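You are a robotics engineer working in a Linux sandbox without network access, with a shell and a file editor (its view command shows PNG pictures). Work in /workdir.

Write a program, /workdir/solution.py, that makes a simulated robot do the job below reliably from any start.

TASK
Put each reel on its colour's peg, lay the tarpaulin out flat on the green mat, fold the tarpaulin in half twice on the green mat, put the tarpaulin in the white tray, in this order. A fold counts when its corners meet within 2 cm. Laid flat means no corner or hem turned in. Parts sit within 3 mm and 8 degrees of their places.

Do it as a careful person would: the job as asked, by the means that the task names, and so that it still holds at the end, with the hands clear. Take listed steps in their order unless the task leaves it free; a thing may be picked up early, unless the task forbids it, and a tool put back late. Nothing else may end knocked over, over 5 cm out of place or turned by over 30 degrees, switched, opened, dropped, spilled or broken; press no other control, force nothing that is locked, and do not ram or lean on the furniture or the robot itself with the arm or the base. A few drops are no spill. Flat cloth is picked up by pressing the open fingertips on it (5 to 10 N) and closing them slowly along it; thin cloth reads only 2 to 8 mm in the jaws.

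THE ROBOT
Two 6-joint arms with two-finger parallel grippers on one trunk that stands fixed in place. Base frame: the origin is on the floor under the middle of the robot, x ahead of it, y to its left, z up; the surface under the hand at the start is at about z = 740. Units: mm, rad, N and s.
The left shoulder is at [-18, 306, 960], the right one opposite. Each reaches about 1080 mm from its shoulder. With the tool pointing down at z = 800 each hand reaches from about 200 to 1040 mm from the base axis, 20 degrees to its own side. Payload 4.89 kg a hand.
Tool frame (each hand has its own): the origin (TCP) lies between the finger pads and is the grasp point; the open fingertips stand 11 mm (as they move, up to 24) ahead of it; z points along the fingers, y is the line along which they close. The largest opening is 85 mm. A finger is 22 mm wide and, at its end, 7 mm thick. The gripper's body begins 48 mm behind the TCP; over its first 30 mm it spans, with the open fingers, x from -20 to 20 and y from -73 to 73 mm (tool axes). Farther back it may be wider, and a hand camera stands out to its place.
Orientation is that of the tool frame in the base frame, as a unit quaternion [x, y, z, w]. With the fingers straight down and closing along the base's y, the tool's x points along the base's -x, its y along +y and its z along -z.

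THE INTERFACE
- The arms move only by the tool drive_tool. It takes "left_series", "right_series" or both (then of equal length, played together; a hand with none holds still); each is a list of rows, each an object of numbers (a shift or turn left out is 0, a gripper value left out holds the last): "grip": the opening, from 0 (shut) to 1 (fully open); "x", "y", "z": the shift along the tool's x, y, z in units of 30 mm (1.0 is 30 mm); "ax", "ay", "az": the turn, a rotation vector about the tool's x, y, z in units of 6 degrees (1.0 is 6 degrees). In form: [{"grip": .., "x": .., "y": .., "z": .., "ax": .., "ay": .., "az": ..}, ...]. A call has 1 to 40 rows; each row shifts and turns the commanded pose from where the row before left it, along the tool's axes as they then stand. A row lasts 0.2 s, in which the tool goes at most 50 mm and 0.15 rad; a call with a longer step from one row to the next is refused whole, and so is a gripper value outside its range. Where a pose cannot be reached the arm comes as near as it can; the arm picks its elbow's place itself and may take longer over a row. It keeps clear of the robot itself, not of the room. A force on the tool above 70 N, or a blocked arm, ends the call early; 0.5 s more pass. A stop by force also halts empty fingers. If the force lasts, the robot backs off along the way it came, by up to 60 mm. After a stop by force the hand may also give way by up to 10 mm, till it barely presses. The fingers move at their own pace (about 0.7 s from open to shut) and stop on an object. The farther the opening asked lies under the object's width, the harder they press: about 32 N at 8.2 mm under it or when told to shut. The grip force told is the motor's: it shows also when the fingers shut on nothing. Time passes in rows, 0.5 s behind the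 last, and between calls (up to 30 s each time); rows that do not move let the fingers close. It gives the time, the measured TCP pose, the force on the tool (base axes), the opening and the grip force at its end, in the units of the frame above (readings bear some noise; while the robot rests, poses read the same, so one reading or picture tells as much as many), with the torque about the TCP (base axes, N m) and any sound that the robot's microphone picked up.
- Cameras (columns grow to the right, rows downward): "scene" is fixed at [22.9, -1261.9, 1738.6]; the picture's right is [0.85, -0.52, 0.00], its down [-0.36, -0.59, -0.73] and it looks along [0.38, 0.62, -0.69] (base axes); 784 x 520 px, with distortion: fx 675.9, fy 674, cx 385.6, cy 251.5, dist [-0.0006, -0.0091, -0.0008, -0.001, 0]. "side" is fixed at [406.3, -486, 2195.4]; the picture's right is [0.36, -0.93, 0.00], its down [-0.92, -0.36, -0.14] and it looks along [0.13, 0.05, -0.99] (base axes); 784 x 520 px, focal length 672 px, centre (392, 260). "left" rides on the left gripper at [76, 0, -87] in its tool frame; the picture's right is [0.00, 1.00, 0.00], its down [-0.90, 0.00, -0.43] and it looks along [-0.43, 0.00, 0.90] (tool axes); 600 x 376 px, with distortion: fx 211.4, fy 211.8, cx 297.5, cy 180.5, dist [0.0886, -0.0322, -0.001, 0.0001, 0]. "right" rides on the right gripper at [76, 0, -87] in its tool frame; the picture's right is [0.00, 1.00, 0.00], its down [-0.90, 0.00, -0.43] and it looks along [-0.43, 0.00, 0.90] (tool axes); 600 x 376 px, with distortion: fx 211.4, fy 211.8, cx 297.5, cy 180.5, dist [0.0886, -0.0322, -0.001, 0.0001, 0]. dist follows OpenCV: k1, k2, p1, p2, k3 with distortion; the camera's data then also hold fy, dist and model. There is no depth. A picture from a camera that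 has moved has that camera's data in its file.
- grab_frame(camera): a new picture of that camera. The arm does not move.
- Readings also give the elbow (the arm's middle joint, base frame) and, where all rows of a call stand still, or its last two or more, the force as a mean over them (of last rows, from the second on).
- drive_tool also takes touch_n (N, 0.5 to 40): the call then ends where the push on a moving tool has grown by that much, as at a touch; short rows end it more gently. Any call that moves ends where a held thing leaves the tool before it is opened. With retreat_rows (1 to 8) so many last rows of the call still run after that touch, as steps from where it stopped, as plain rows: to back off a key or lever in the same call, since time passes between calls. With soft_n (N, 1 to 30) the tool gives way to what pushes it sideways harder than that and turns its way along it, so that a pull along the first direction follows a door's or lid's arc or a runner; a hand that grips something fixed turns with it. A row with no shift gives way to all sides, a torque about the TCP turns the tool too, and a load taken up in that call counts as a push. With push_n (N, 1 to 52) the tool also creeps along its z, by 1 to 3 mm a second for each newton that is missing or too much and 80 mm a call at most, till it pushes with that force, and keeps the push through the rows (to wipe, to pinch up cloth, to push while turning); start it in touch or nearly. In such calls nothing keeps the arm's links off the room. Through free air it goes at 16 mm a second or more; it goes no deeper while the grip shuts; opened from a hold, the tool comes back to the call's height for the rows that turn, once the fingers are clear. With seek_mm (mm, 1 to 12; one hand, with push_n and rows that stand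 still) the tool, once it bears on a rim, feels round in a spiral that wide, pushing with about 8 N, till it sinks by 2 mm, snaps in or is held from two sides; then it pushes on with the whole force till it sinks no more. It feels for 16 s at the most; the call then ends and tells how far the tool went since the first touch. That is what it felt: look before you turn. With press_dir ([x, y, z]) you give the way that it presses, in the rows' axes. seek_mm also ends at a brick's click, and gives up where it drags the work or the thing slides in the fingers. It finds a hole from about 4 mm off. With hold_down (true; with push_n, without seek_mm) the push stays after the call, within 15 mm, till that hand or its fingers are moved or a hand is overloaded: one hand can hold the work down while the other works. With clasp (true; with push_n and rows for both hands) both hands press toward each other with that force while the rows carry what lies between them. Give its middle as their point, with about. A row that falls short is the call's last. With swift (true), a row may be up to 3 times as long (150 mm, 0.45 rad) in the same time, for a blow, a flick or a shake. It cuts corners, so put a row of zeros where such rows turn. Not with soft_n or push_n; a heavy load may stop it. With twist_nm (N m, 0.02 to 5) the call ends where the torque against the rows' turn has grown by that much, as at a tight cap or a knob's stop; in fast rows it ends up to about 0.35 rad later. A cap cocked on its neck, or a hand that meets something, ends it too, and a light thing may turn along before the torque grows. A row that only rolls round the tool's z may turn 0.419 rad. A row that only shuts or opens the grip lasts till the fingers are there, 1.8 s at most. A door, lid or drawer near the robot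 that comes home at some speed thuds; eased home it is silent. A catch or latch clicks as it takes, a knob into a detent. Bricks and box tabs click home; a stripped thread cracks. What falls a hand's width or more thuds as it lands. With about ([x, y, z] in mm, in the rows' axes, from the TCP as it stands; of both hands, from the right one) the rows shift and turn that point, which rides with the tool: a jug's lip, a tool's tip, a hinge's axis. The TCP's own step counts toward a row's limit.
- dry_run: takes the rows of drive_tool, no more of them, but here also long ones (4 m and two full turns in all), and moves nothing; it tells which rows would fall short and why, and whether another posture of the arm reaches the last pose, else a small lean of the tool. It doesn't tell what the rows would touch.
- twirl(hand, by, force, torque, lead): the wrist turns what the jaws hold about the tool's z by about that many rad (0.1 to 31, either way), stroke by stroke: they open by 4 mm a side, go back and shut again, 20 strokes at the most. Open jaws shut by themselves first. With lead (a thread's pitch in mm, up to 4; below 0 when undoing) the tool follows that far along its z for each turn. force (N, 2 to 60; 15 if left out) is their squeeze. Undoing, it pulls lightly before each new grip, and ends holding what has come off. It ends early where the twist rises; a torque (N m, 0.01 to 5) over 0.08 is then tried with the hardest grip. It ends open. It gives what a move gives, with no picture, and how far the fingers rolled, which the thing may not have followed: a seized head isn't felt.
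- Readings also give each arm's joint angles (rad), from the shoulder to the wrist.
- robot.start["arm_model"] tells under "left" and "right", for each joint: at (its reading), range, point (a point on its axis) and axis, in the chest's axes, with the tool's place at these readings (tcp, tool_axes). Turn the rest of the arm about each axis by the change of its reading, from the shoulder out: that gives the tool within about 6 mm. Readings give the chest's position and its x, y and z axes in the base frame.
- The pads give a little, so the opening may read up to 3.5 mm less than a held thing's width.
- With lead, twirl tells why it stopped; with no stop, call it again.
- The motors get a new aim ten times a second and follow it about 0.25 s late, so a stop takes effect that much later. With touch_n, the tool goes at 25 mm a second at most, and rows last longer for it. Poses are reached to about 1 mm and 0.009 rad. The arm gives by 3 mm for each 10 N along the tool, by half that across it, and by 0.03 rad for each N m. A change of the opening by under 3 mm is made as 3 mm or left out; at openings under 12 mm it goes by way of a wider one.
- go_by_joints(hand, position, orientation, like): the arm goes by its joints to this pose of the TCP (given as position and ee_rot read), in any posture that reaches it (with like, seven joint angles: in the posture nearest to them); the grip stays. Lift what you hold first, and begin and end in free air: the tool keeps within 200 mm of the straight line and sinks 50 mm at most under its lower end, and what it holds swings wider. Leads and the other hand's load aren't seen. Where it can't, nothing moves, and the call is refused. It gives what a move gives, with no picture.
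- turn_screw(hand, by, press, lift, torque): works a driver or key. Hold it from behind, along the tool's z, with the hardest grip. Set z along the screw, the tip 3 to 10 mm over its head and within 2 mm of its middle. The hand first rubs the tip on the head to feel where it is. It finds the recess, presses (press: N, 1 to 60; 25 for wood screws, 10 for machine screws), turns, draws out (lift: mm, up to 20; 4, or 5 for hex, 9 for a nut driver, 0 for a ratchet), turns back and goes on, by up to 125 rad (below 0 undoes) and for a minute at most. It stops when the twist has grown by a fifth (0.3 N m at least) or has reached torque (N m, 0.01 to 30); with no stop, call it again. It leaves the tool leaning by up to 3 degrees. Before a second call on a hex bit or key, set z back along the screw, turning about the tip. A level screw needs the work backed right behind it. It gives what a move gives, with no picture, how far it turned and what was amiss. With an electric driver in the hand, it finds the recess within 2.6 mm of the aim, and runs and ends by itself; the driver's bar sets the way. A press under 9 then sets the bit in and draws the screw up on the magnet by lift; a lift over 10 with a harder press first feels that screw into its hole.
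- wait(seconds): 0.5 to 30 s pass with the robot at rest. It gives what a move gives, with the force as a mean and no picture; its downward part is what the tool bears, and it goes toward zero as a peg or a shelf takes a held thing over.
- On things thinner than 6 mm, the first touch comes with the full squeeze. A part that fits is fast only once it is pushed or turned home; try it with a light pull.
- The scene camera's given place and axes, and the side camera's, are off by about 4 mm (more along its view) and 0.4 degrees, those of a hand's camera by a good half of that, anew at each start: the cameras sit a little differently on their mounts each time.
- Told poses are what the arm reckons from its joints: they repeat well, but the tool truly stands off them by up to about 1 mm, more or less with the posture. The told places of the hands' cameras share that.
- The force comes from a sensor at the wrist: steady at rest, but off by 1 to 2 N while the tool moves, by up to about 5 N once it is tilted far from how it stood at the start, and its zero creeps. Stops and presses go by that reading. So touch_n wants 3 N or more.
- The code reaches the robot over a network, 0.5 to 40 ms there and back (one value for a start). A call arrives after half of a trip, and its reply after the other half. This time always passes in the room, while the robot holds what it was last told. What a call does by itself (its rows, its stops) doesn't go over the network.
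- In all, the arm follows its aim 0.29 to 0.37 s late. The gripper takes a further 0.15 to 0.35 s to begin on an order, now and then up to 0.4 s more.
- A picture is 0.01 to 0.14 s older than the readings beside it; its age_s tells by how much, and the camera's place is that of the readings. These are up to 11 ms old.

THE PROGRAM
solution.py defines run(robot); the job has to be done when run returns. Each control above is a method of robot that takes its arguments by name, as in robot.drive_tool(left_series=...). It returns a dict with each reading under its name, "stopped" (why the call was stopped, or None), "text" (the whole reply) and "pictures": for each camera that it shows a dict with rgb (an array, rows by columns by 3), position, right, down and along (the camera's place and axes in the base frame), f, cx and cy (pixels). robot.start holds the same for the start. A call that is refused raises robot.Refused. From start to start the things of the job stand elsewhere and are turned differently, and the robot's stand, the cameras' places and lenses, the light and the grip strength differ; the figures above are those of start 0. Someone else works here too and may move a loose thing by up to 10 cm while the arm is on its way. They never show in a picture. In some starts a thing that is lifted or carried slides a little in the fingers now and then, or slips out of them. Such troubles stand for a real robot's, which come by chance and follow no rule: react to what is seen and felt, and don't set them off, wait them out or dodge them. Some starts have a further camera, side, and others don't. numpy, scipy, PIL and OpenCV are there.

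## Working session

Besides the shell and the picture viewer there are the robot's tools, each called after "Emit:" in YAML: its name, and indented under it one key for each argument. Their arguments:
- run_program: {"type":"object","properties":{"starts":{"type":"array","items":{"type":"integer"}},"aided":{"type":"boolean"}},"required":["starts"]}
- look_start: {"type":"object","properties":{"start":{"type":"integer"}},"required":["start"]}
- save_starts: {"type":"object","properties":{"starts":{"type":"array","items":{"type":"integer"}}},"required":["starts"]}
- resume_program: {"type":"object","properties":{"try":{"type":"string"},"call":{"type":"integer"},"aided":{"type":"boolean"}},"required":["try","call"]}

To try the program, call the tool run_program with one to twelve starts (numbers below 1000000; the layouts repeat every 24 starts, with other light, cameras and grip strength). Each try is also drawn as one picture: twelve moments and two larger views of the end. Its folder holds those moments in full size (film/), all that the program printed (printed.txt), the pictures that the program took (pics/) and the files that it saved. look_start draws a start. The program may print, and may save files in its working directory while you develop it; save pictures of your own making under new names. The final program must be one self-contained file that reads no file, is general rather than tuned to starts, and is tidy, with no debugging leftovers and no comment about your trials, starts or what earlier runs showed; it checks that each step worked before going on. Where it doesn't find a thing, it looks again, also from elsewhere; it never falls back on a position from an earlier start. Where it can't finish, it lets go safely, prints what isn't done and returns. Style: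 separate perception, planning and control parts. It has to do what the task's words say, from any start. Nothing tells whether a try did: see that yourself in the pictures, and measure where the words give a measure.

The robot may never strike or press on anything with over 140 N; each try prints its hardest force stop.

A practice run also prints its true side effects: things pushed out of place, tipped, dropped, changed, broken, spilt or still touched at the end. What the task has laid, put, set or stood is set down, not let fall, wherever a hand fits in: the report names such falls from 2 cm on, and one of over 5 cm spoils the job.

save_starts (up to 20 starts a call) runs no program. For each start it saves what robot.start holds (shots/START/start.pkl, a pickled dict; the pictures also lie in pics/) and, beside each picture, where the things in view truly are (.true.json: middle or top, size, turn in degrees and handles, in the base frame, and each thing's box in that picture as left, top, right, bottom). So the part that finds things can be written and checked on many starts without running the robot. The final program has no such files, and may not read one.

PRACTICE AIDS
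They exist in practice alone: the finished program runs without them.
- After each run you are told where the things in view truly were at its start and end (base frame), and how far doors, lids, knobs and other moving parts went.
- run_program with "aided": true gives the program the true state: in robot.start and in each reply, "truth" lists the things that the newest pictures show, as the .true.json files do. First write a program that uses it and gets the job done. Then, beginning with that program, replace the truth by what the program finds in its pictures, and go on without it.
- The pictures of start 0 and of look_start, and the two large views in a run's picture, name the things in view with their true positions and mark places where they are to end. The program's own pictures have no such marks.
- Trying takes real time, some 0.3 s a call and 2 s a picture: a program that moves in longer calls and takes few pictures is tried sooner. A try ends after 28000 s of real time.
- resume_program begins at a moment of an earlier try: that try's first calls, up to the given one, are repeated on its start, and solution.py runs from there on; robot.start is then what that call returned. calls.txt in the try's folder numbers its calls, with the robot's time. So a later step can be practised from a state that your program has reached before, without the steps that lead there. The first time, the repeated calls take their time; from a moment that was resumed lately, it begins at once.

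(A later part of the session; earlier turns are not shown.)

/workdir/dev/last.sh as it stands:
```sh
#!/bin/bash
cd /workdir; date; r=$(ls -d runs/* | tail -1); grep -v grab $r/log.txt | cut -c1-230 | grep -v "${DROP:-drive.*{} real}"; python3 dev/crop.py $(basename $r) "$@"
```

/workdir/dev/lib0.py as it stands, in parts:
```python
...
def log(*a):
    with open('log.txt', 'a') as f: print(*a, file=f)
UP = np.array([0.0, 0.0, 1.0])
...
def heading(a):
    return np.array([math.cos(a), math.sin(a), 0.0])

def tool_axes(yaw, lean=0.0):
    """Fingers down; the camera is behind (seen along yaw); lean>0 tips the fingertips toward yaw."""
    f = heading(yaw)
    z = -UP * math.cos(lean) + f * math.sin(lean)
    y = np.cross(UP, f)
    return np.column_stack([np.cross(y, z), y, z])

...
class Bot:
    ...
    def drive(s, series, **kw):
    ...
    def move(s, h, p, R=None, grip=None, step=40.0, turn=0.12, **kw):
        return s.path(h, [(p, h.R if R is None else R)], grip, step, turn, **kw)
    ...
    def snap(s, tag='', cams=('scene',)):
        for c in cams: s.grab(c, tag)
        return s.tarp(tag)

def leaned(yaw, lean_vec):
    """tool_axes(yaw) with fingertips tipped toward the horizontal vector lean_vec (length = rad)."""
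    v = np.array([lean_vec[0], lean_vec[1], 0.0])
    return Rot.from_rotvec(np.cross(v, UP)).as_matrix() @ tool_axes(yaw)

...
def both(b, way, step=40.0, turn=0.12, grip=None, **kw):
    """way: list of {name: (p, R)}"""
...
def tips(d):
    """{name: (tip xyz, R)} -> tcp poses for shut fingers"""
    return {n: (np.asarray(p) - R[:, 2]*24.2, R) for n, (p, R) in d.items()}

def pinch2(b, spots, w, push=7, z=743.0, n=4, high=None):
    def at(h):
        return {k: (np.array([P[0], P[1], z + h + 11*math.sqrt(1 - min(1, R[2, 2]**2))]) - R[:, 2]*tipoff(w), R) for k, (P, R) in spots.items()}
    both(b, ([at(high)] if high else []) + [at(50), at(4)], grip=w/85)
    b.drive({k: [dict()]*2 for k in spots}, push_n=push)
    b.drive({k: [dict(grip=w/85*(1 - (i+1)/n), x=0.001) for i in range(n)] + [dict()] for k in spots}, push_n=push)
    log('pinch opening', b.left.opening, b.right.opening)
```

View /workdir/dev/o.jpg

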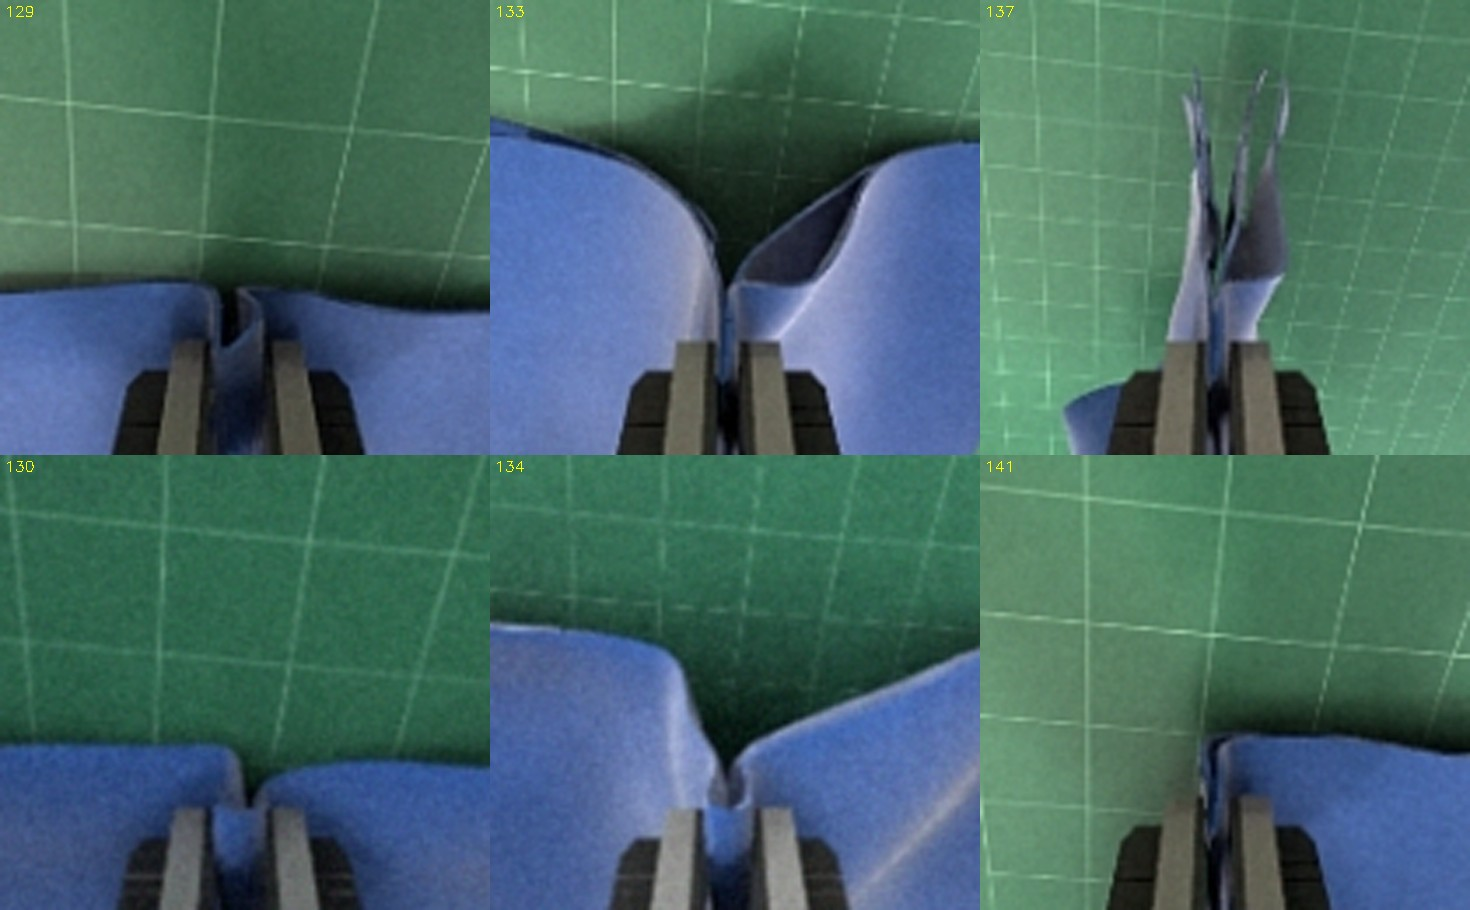

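```bash
cd /workdir; cat >> dev/lib0.py <<'E'

def mirror_line(A, B):
    """Line whose reflection takes points A nearest to points B: (point, normal from A to B)."""
    A = np.array(A)[:, :2]; B = np.array(B)[:, :2]
    m = (A.mean(0) + B.mean(0))/2
    best = None
    a0 = math.atan2(*(B.mean(0) - A.mean(0))[::-1])
    for a in a0 + np.radians(np.arange(-8, 8, 0.05)):
        n = heading(a)[:2]
        err = ((A - 2*np.outer((A - m) @ n, n) - B)**2).sum()
        if best is None or err < best[0]: best = err, a
    return np.array([*m, 0]), heading(best[1])

def gaps(c, tag):
    c = np.array(c)
    log('GAPS', tag, {f'{i}{j}': (c[i] - c[j]).tolist() for i in range(4) for j in range(i+1, 4) if np.linalg.norm(c[i] - c[j]) < 100})
E
cat > dev/e9.py <<'E'
def run(robot):
    b = Bot(robot)
    L, Rr = b.left, b.right
    c = b.snap('start')
    m, d = mirror_line(c[[0, 3]], c[[1, 2]])
    e = np.cross(d, UP); yaw = math.atan2(e[1], e[0])
    log('line', m, d)
    pl, pr = m + e*112, m - e*112
    b.move(L, [*pl[:2], 900], tool_axes(yaw))
    pinch2(b, dict(left=(pl, leaned(yaw, e*0)), right=(pr, leaned(yaw, e*0.1))), 60, high=150, n=2)
    b.snap('pinched')
    def go(pts, step=20):
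        both(b, [tips(dict(left=(pl + d*s + (743 + h)*UP, leaned(yaw, e*0)), right=(pr + d*s + (743 + h)*UP, leaned(yaw, e*.1)))) for s, h in pts], step=step)
        log('grip', b.state['left_grasp_force'], b.state['right_grasp_force'])
    go([(0, 80)])
    b.snap('a')
    go([(0, 165), (70, 170)])
    b.snap('b', ('left', 'right'))
    go([(60, 155), (0, 125), (-130, 8)])
    b.snap('d')
    b.drive({k: [dict(grip=0.4)] for k in ('left', 'right')})
    go([(-150, 70)])
    both(b, [dict(left=(np.array([760, 330, 900]), tool_axes(0)), right=(np.array([560, 50, 900]), tool_axes(0)))], grip=1)
    c = b.snap('fold1', ('left', 'scene'))
    gaps(c, 'fold1')
    m, d = mirror_line(c[[2, 3]], c[[0, 1]])
    e = np.cross(UP, d); yaw = math.atan2(d[1], d[0])
    pl, pr = m - e*18, m - e*152
    def RL(a=0): return leaned(yaw - math.pi/2, -e*0.12 + d*a)
    def RR(a=0): return leaned(yaw + math.pi/2, e*0.12 + d*a)
    pinch2(b, dict(left=(pl, RL()), right=(pr, RR())), 65, z=744, high=150, n=2)
    b.snap('pinched', ('left', 'right'))
    def go(pts):
        both(b, [tips(dict(left=(pl + d*s + (743 + h)*UP, RL()), right=(pr + d*s + (743 + h)*UP, RR()))) for s, h in pts], step=20)
        log('grip', b.state['left_grasp_force'], b.state['right_grasp_force'])
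    go([(0, 60)])
    b.snap('a', ('left',))
    go([(0, 125), (80, 135)])
    b.snap('b', ('left', 'right'))
    go([(70, 120), (0, 85), (-85, 10)])
    b.snap('d', ('left',))
    b.drive({k: [dict(grip=0.4)] for k in ('left', 'right')})
    go([(-105, 70)])
    both(b, [dict(left=(np.array([700, 400, 900]), tool_axes(-math.pi/2)), right=(np.array([500, -200, 950]), tool_axes(0)))], grip=1)
    b.move(L, [720, 230, 880], tool_axes(0, -0.4))
    gaps(b.snap('fold2', ('left', 'scene')), 'fold2')
E
cat dev/lib0.py dev/e9.py > solution.py
```

```text
(no output)
```

Emit:
resume_program:
  try: "007_start4"
  call: 73
  aided: true

```text
start 4: the program ran to its end; ended at 137 s after 36 calls; force stops 0; side effects: none; picture: runs/011_start4/film.png
truly, at the start (base frame, mm): red strap reel middle [800.0, 205.0, 755.0], turned 14.0 degrees; yellow strap reel middle [726.0, 212.0, 755.0], turned -153.0 degrees; green strap reel middle [841.0, 105.0, 755.0], turned 78.0 degrees; black strap reel middle [631.0, 281.0, 755.0], turned 128.0 degrees; tarpaulin middle [714.0, 602.0, 741.0], its own corners [[901.0, 741.0, 738.0], [541.0, 741.0, 739.0], [532.0, 471.0, 744.0], [893.0, 472.0, 743.0]], 100% lying open; green mat top [710.0, 290.0, 742.0], turned -90.0 degrees; white tray top [753.0, -45.0, 745.0], turned -90.0 degrees; white tray middle [715.0, -45.0, 758.0], turned -90.0 degrees; spare servo middle [632.0, -205.0, 750.0], turned -82.0 degrees; bearing packet middle [740.0, -205.0, 749.0], turned -96.0 degrees; spares box left front ear middle [625.0, -287.0, 741.0], turned to -0.0 degrees (shut 90.0, open 0.0); spares box left side middle [714.0, -287.0, 741.0], turned to -0.0 degrees (shut 90.0, open 0.0); spares box left back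 ear middle [802.0, -287.0, 741.0], turned to 0.0 degrees (shut 90.0, open 0.0); spares box front wall middle [625.0, -400.0, 741.0], turned to -0.0 degrees (shut 90.0, open 0.0); spares box wall top middle [595.0, -400.0, 741.0], turned to -0.0 degrees (shut 90.0, open 0.0); spares box inner wall middle [566.0, -400.0, 741.0], turned to -0.0 degrees (shut 90.0, open 0.0)
truly, at the end (base frame, mm): red strap reel middle [590.0, 29.0, 758.0], turned 14.0 degrees; yellow strap reel middle [590.0, -21.0, 758.0], turned -153.0 degrees; green strap reel middle [590.0, -69.0, 758.0], turned 78.0 degrees; black strap reel middle [590.0, -119.0, 758.0], turned 128.0 degrees; tarpaulin middle [650.0, 223.0, 746.0], its own corners [[714.0, 316.0, 743.0], [698.0, 322.0, 744.0], [695.0, 321.0, 743.0], [710.0, 298.0, 744.0]], 28% lying open; green mat top [710.0, 290.0, 742.0], turned -90.0 degrees; white tray top [753.0, -45.0, 745.0], turned -90.0 degrees; spare servo middle [632.0, -205.0, 750.0], turned -82.0 degrees; spares box left front ear middle [625.0, -287.0, 741.0], turned to -0.0 degrees (shut 90.0, open 0.0); spares box inner wall middle [566.0, -400.0, 741.0], turned to -0.0 degrees (shut 90.0, open 0.0); spares box wall top middle [595.0, -400.0, 741.0], turned to -0.0 degrees (shut 90.0, open 0.0); white tray middle [715.0, -45.0, 758.0], turned -90.0 degrees; spares box left side middle [714.0, -287.0, 741.0], turned to -0.0 degrees (shut 90.0, open 0.0); bearing packet middle [740.0, -205.0, 749.0], turned -96.0 degrees; spares box front wall middle [625.0, -400.0, 741.0], turned to -0.0 degrees (shut 90.0, open 0.0); spares box middle [714.0, -400.0, 741.0], turned -90.0 degrees
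truly, parts that move: spares box left front ear turns from 90 (shut) to 0 (open) degrees: -0 at the start, -0 to -0 on the way, -0 at the end; spares box left side turns from 90 (shut) to 0 (open) degrees: -0 at the start, -0 to -0 on the way, -0 at the end; spares box left back ear turns from 90 (shut) to 0 (open) degrees: 0 at the start, 0 to 0 on the way, 0 at the end; spares box front wall turns from 90 (shut) to 0 (open) degrees: -0 at the start, -0 to -0 on the way, -0 at the end; spares box wall top turns from 90 (shut) to 0 (open) degrees: -0 at the start, -0 to -0 on the way, -0 at the end; spares box inner wall turns from 90 (shut) to 0 (open) degrees: -0 at the start, -0 to -0 on the way, -0 at the end; spares box right front ear turns from 90 (shut) to 0 (open) degrees: -0 at the start, -0 to -0 on the way, -0 at the end; spares box right side turns from 90 (shut) to 0 (open) degrees: -0 at the start, -0 to -0 on the way, -0 at the end
```

```bash
cd /workdir; DROP=xxx dev/last.sh 4 400 700 290 | sed 's/real [0-9.]*s//; s/\.0,/,/g; s/\.0\]/]/g'
```

```text
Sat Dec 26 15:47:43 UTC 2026
TARP start [690, 298, 743] [[848, 126, 743], [809, 485, 743], [540, 463, 744], [579, 108, 743]] top 745.0 open 1.0 {}
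line [694.  295.5   0. ] [-0.09644476  0.99533834  0.        ]
  [drive 7 rows {}  clock 82.7]  ('left', [806.5, 305.6, 898.7], [-0.5, 0.3, -0.6], 68.3)
  [drive 24 rows {}  clock 88.1]  ('left', [805, 304.1, 766.2], [-0.3, 0.3, -0.5], 60.4) ('right', [580.8, 284.3, 766.7], [0.2, 0.3, 0.5], 60.4)
  [drive 2 rows {'push_n': 7}  clock 89.2]  ('left', [804.8, 304.3, 761.9], [0.2, 1, 3.7], 60.4) ('right', [581.4, 284.9, 763], [-0.8, 0.1, 2.9], 60.4)
  [drive 3 rows {'push_n': 7}  clock 97]  ('left', [805.5, 304.7, 767.5], [-0.3, 1.7, 6.7], 4.0) ('right', [581.8, 284.4, 768.2], [0.7, -0.1, 8.4], 2.6)
pinch opening 4.0 2.6
TARP pinched [691, 296, 745] [[849, 157, 743], [811, 455, 743], [541, 431, 744], [579, 136, 743]] top 775.0 open 0.86 {}
  [drive 4 rows {}  clock 98.4]  ('left', [805, 306.1, 841.9], [-0.9, 0.3, -1.3], 4.0) ('right', [580.2, 284.3, 842.2], [0.9, 0.2, -0.5], 2.6)
grip 13.7 6.7
TARP a [691, 294, 772] [[844, 194, 743], [817, 407, 743], [547, 395, 744], [576, 174, 743]] top 849.0 open 0.63 {}
  [drive 9 rows {}  clock 100.9]  ('left', [797.8, 375.6, 938], [-2.8, 0.3, -0.9], 4.0) ('right', [573.5, 338.3, 935.8], [2.6, 0.9, 0.1], 2.6)
grip 14.6 7.6
TARP b [685, 355, 849] [[824, 373, 762], [816, 383, 766], [550, 335, 763], [562, 333, 767]] top 942.0 open 0.09 {}
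  [drive 14 rows {}  clock 104.3]  ('left', [818.1, 176.8, 774.8], [-2.4, 1, 0.2], 4.0) ('right', [592.9, 155.4, 776], [1.8, 0.5, 1.4], 2.6)
grip 14.7 8.7
TARP d [698, 227, 746] [[834, 320, 743], [823, 326, 743], [554, 303, 745], [566, 290, 743]] top 782.0 open 0.48 {}
  [drive 1 rows {}  clock 105.8]  ('left', [818.7, 177.5, 775.2], [-0.8, 1.2, -0.3], 34.0) ('right', [592.7, 155.3, 775.2], [-0.2, -0.1, -0.4], 34.0)
  [drive 4 rows {}  clock 107.2]  ('left', [819.6, 156.2, 837.4], [-0.3, 1.1, -0.6], 34.0) ('right', [595.3, 134.5, 837.2], [0.1, 0.5, -0.4], 34.0)
grip 0.1 0.2
  [drive 5 rows {}  clock 108.8]  ('left', [759.8, 330, 900.3], [-0.4, 1.2, -0.7], 85.1) ('right', [560.4, 49.7, 899.9], [-0.2, 0.2, 0.2], 85.1)
TARP fold1 [699, 226, 744] [[834, 321, 743], [824, 327, 743], [555, 303, 745], [567, 291, 743]] top 760.0 open 0.53 {}
GAPS fold1 {'01': [10, -6, 0], '23': [-12, 12, 2]}
  [drive 19 rows {}  clock 113.3]  ('left', [695.7, 295, 767.6], [-0.7, 1.2, 0.6], 65.3) ('right', [710.7, 156.8, 767.6], [-0.1, 0.5, 0.4], 65.3)
  [drive 2 rows {'push_n': 7}  clock 114.3]  ('left', [696.2, 294.1, 763], [-0.2, 1, 0.7], 65.3) ('right', [710.5, 156.9, 762.7], [0.3, -0.1, 2], 65.7)
  [drive 3 rows {'push_n': 7}  clock 118.7]  ('left', [696.8, 293.7, 769], [-0.4, -1.7, 7.7], 3.6) ('right', [710.2, 157.8, 769.5], [-1.2, 1.3, 7.5], 3.6)
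pinch opening 3.6 3.6
TARP pinched [700, 228, 747] [[798, 327, 743], [784, 332, 743], [587, 307, 744], [595, 293, 743]] top 774.0 open 0.4 {}
  [drive 3 rows {}  clock 120]  ('left', [696, 294.4, 823.4], [-0.1, -3.4, -1], 3.6) ('right', [710.5, 157, 823.6], [-0.9, 4, 0], 3.3)
grip 35.6 35.6
TARP a [700, 228, 771] [[767, 326, 743], [753, 330, 743], [613, 310, 745], [622, 295, 743]] top 827.0 open 0.31 {}
  [drive 9 rows {}  clock 122.5]  ('left', [775.6, 302.3, 901.7], [-1.1, -6, -0.1], 3.6) ('right', [777.2, 163.1, 899.5], [0.1, 6.6, 0.5], 3.3)
grip 35.7 35.9
TARP b [776, 235, 836] [[768, 323, 769], [784, 329, 786], [752, 327, 773], [765, 307, 770]] top 905.0 open 0.08 {}
  [drive 11 rows {}  clock 125.3]  ('left', [613.2, 288.2, 778.8], [1.2, -6.3, 3], 3.6) ('right', [626, 148.8, 779.2], [-1, 6.9, 4.1], 3.3)
grip 35.9 36.1
TARP d [656, 224, 750] [[715, 317, 744], [700, 323, 744], [696, 321, 743], [711, 298, 744]] top 783.0 open 0.22 {}
  [drive 1 rows {}  clock 128.2]  ('left', [613.7, 286.7, 780.2], [-0.2, 0, -0.3], 33.7) ('right', [626.6, 149.8, 780.8], [0.4, 0.2, -0.3], 34.3)
  [drive 4 rows {}  clock 129.6]  ('left', [590.7, 287.9, 834.5], [-0.4, 0.5, -1.4], 33.7) ('right', [605.1, 143.5, 833.1], [0, -0.1, -0.4], 34.3)
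grip 0.1 0.0
  [drive 14 rows {}  clock 133.1]  ('left', [700.9, 399.2, 899.9], [-0.8, -0.1, -0.8], 85.1) ('right', [500.2, -200, 950.1], [0.1, 0.6, 0.2], 84.8)
  [drive 14 rows {}  clock 136.5]  ('left', [719, 229.7, 879], [-1.3, 0.9, -0.3], 85.1)
TARP fold2 [650, 223, 746] [[714, 316, 743], [698, 322, 744], [695, 321, 743], [710, 298, 744]] top 766.0 open 0.28 {}
GAPS fold2 {'01': [16, -6, -1], '02': [19, -5, 0], '03': [4, 18, -1], '12': [3, 1, 1], '13': [-12, 24, 0], '23': [-15, 23, -1]}
```

View /workdir/dev/o.jpg

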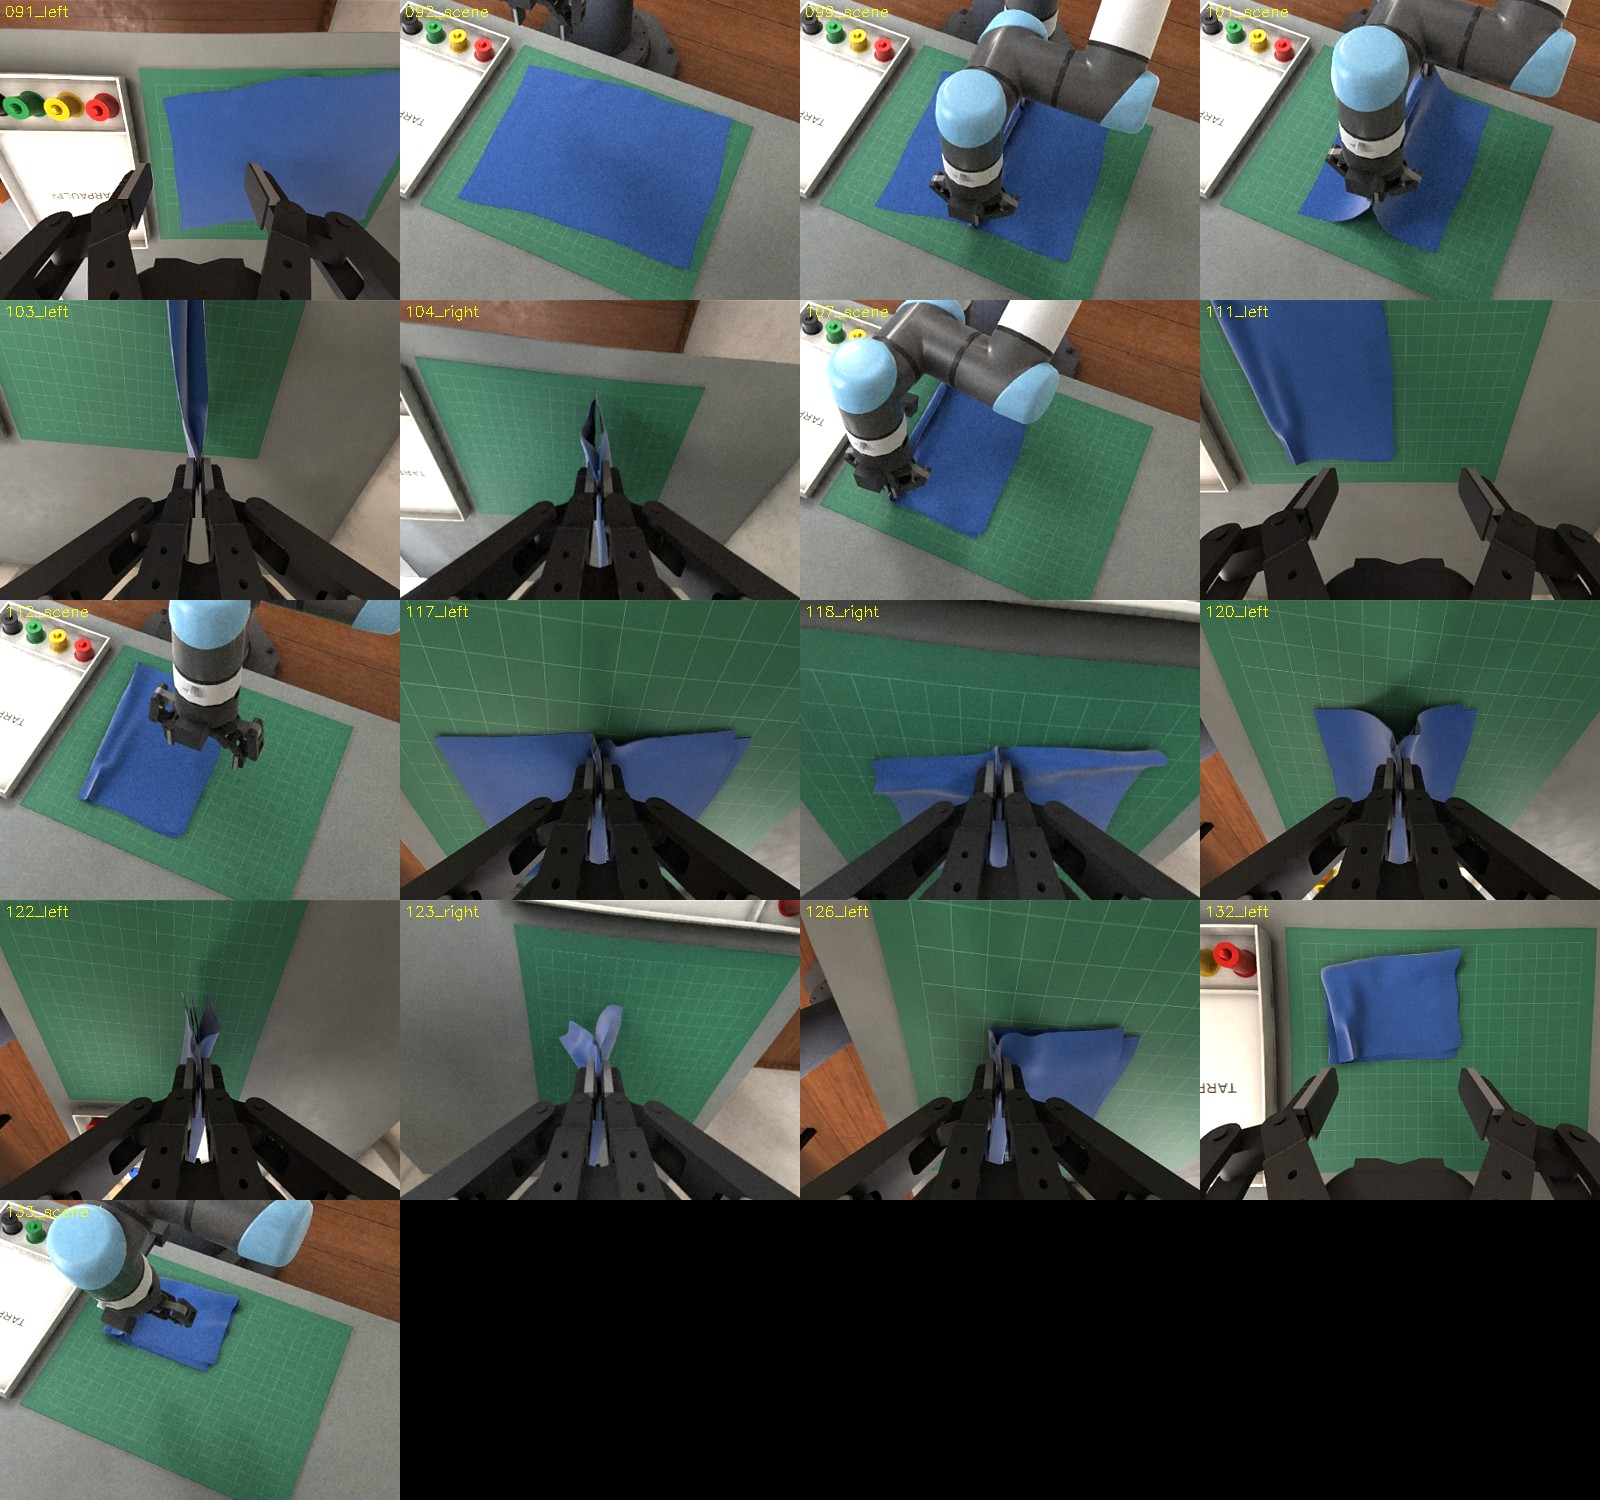

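```bash
cd /workdir; ls; ls dev runs; cat dev/lib0.py
```

```text
dev
pics
runs
shots
solution.py
start0
dev:
cam0.py
crop.py
e1.py
e2.py
e3.py
e4.py
e5.py
e6.py
e7.py
e8.py
e9.py
last.sh
lib0.py
m_scene0.jpg
m_scene1.jpg
m_side0.jpg
m_side1.jpg
mo.py
mont.py
o.jpg
show.sh
summ.py
t1.py
t2.py
zoom.py

runs:
003_start4
004_start4
005_start4
006_start4
007_start4
008_start4
009_start4
010_start4
011_start4
import math, time, json, pickle
import numpy as np
import cv2
from scipy.spatial.transform import Rotation as Rot

_LOG = []
def log(*a):
    with open('log.txt', 'a') as f: print(*a, file=f)
UP = np.array([0.0, 0.0, 1.0])

def unit(v):
    v = np.asarray(v, float)
    return v / np.linalg.norm(v)

def heading(a):
    return np.array([math.cos(a), math.sin(a), 0.0])

def tool_axes(yaw, lean=0.0):
    """Fingers down; the camera is behind (seen along yaw); lean>0 tips the fingertips toward yaw."""
    f = heading(yaw)
    z = -UP * math.cos(lean) + f * math.sin(lean)
    y = np.cross(UP, f)
    return np.column_stack([np.cross(y, z), y, z])

class Hand:
    def __init__(s, bot, name):
        s.bot, s.name = bot, name
    def _r(s, k): return s.bot.state[f'{s.name}_{k}']
    @property
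    def p(s): return np.array(s._r('position'), float)
    @property
    def R(s): return Rot.from_quat(s._r('ee_rot')).as_matrix()
    @property
    def F(s): return np.array(s._r('force'), float)
    @property
    def opening(s): return s._r('opening')
    @property
    def q(s): return np.array(s._r('joint angles'), float)

def rows_through(p, R, way, step=40.0, turn=0.12):
    rows = []
    for p1, R1 in way:
        p1 = np.asarray(p1, float)
        rv = Rot.from_matrix(R.T @ R1).as_rotvec()
        n = max(1, math.ceil(np.linalg.norm(p1 - p) / step), math.ceil(np.linalg.norm(rv) / turn))
        d = (p1 - p) / n
        for i in range(n):
            loc = R.T @ d / 30.0
            a = rv / n / math.radians(6)
            rows.append(dict(x=float(loc[0]), y=float(loc[1]), z=float(loc[2]), ax=float(a[0]), ay=float(a[1]), az=float(a[2])))
            R = R @ Rot.from_rotvec(rv / n).as_matrix()
        p = p1
    return rows

class Bot:
    def __init__(s, robot):
        s.robot = robot
        s.state = dict(robot.start)
        s.left, s.right = Hand(s, 'left'), Hand(s, 'right')
        s.n = 0
    def drive(s, series, **kw):
        n = max(len(v) for v in series.values())
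        for i in range(0, n, 40):
            a = {f'{k}_series': v[i:i+40] for k, v in series.items()}
            t = time.time()
            r = s.robot.drive_tool(**a, **kw)
            s.state.update(r)
            log(f'  [drive {len(list(a.values())[0])} rows {kw} real {time.time()-t:.1f}s clock {r["clock"]}] {(r["stopped"] or "")[:60]}',
                  *[(k, r[k+'_position'], r[k+'_force'], r[k+'_opening']) for k in series])
            if r['stopped']: break
        return r
    def move(s, h, p, R=None, grip=None, step=40.0, turn=0.12, **kw):
        return s.path(h, [(p, h.R if R is None else R)], grip, step, turn, **kw)
    def path(s, h, way, grip=None, step=40.0, turn=0.12, **kw):
        rows = rows_through(h.p, h.R, way, step, turn)
        if grip is not None: rows[0]['grip'] = grip
        return s.drive({h.name: rows}, **kw)
    def grab(s, cam, tag=''):
        t = time.time()
        r = s.robot.grab_frame(camera=cam)
        s.state.update(r)
        pic = r['pictures'][cam]
        s.n += 1
        log(f'  [grab {cam} {tag} real {time.time()-t:.1f}s]')
        return pic
    def thing(s, name):
        return [t for t in s.state['truth'] if t['name'] == name]

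    def tarp(s, tag=''):
        t = s.thing('tarpaulin')
        if t:
            t = t[0]
            log('TARP', tag, t['centre'], t['own_corners'], 'top', t['top_z'], 'open', t['lies_open'], {k: v for k, v in t.items() if k not in ('name', 'centre', 'corners', 'own_corners', 'top_z', 'lies_open', 'box')})
            return np.array(t['own_corners'])
    def snap(s, tag='', cams=('scene',)):
        for c in cams: s.grab(c, tag)
        return s.tarp(tag)

def leaned(yaw, lean_vec):
    """tool_axes(yaw) with fingertips tipped toward the horizontal vector lean_vec (length = rad)."""
    v = np.array([lean_vec[0], lean_vec[1], 0.0])
    return Rot.from_rotvec(np.cross(v, UP)).as_matrix() @ tool_axes(yaw)

def span(name, p, R):
    s = 1 if name == 'left' else -1
    B = np.array([60, 420*s, 960.])
    W = np.asarray(p) - 242*R[:, 2] - B
    r = math.hypot(W[0], W[1])
    h = math.atan2(W[1], W[0]) + s*math.asin(134/r)
    f = heading(h); n = np.cross(UP, f)
    a = unit(np.cross(R[:, 2], n))
    w1 = W + s*134*n - 100*a
    return np.linalg.norm(w1)

def reach_axes(name, p, yaw, base=(0, 0), limit=800):
    s = 1 if name == 'left' else -1
    d = unit(np.asarray(p)[:2] - [60, 420*s])
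    for t in np.arange(0, 1.1, 0.02):
        R = leaned(yaw, np.array(base) + d*t)
        if span(name, p, R) < limit: return R
    log('UNREACHABLE', name, p)
    return R

def both(b, way, step=40.0, turn=0.12, grip=None, **kw):
    """way: list of {name: (p, R)}"""
    names = list(way[0])
    cur = {n: (getattr(b, n).p, getattr(b, n).R) for n in names}
    ser = {n: [] for n in names}
    for w in way:
        k = max(len(rows_through(*cur[n], [w[n]], step, turn)) for n in names)
        for n in names:
            p, R = cur[n]; p1, R1 = w[n]
            rv = Rot.from_matrix(R.T @ R1).as_rotvec()
            mids = [(p + (np.asarray(p1) - p)*(i+1)/k, R @ Rot.from_rotvec(rv*(i+1)/k).as_matrix()) for i in range(k)]
            ser[n] += rows_through(p, R, mids, 1e3, 10)
            cur[n] = (np.asarray(p1, float), R1)
    if grip is not None:
        for n in names: ser[n][0]['grip'] = grip
    return b.drive(ser, **kw)

def pinch(b, h, P, R, w, push=7, shift=0.0):
    """P: xy of the middle between the fingertips. shift: mm along tool y while closing."""
    P = np.array([P[0], P[1], 743.0])
    tip = math.sqrt(57.5**2 - (w/2 - 5.6)**2) - 33
    tcp = P - R[:, 2]*tip
    b.path(h, [(tcp + 50*UP, R), (tcp + 4*UP, R)], grip=w/85)
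    b.drive({h.name: [dict()]*2}, push_n=push)
    n = 3
    b.drive({h.name: [dict(grip=w/85*(1 - (i+1)/n), y=shift/30/n) for i in range(n)]}, push_n=push)
    log('pinch opening', h.opening)

def tipoff(w):
    return math.sqrt(57.5**2 - (w/2 - 5.6)**2) - 33

def tips(d):
    """{name: (tip xyz, R)} -> tcp poses for shut fingers"""
    return {n: (np.asarray(p) - R[:, 2]*24.2, R) for n, (p, R) in d.items()}

def pinch2(b, spots, w, push=7, z=743.0, n=4, high=None):
    def at(h):
        return {k: (np.array([P[0], P[1], z + h + 11*math.sqrt(1 - min(1, R[2, 2]**2))]) - R[:, 2]*tipoff(w), R) for k, (P, R) in spots.items()}
    both(b, ([at(high)] if high else []) + [at(50), at(4)], grip=w/85)
    b.drive({k: [dict()]*2 for k in spots}, push_n=push)
    b.drive({k: [dict(grip=w/85*(1 - (i+1)/n), x=0.001) for i in range(n)] + [dict()] for k in spots}, push_n=push)
    log('pinch opening', b.left.opening, b.right.opening)

def mirror_line(A, B):
    """Line whose reflection takes points A nearest to points B: (point, normal from A to B)."""
    A = np.array(A)[:, :2]; B = np.array(B)[:, :2]
    m = (A.mean(0) + B.mean(0))/2
    best = None
    a0 = math.atan2(*(B.mean(0) - A.mean(0))[::-1])
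    for a in a0 + np.radians(np.arange(-8, 8, 0.05)):
        n = heading(a)[:2]
        err = ((A - 2*np.outer((A - m) @ n, n) - B)**2).sum()
        if best is None or err < best[0]: best = err, a
    return np.array([*m, 0]), heading(best[1])

def gaps(c, tag):
    c = np.array(c)
    log('GAPS', tag, {f'{i}{j}': (c[i] - c[j]).tolist() for i in range(4) for j in range(i+1, 4) if np.linalg.norm(c[i] - c[j]) < 100})
```

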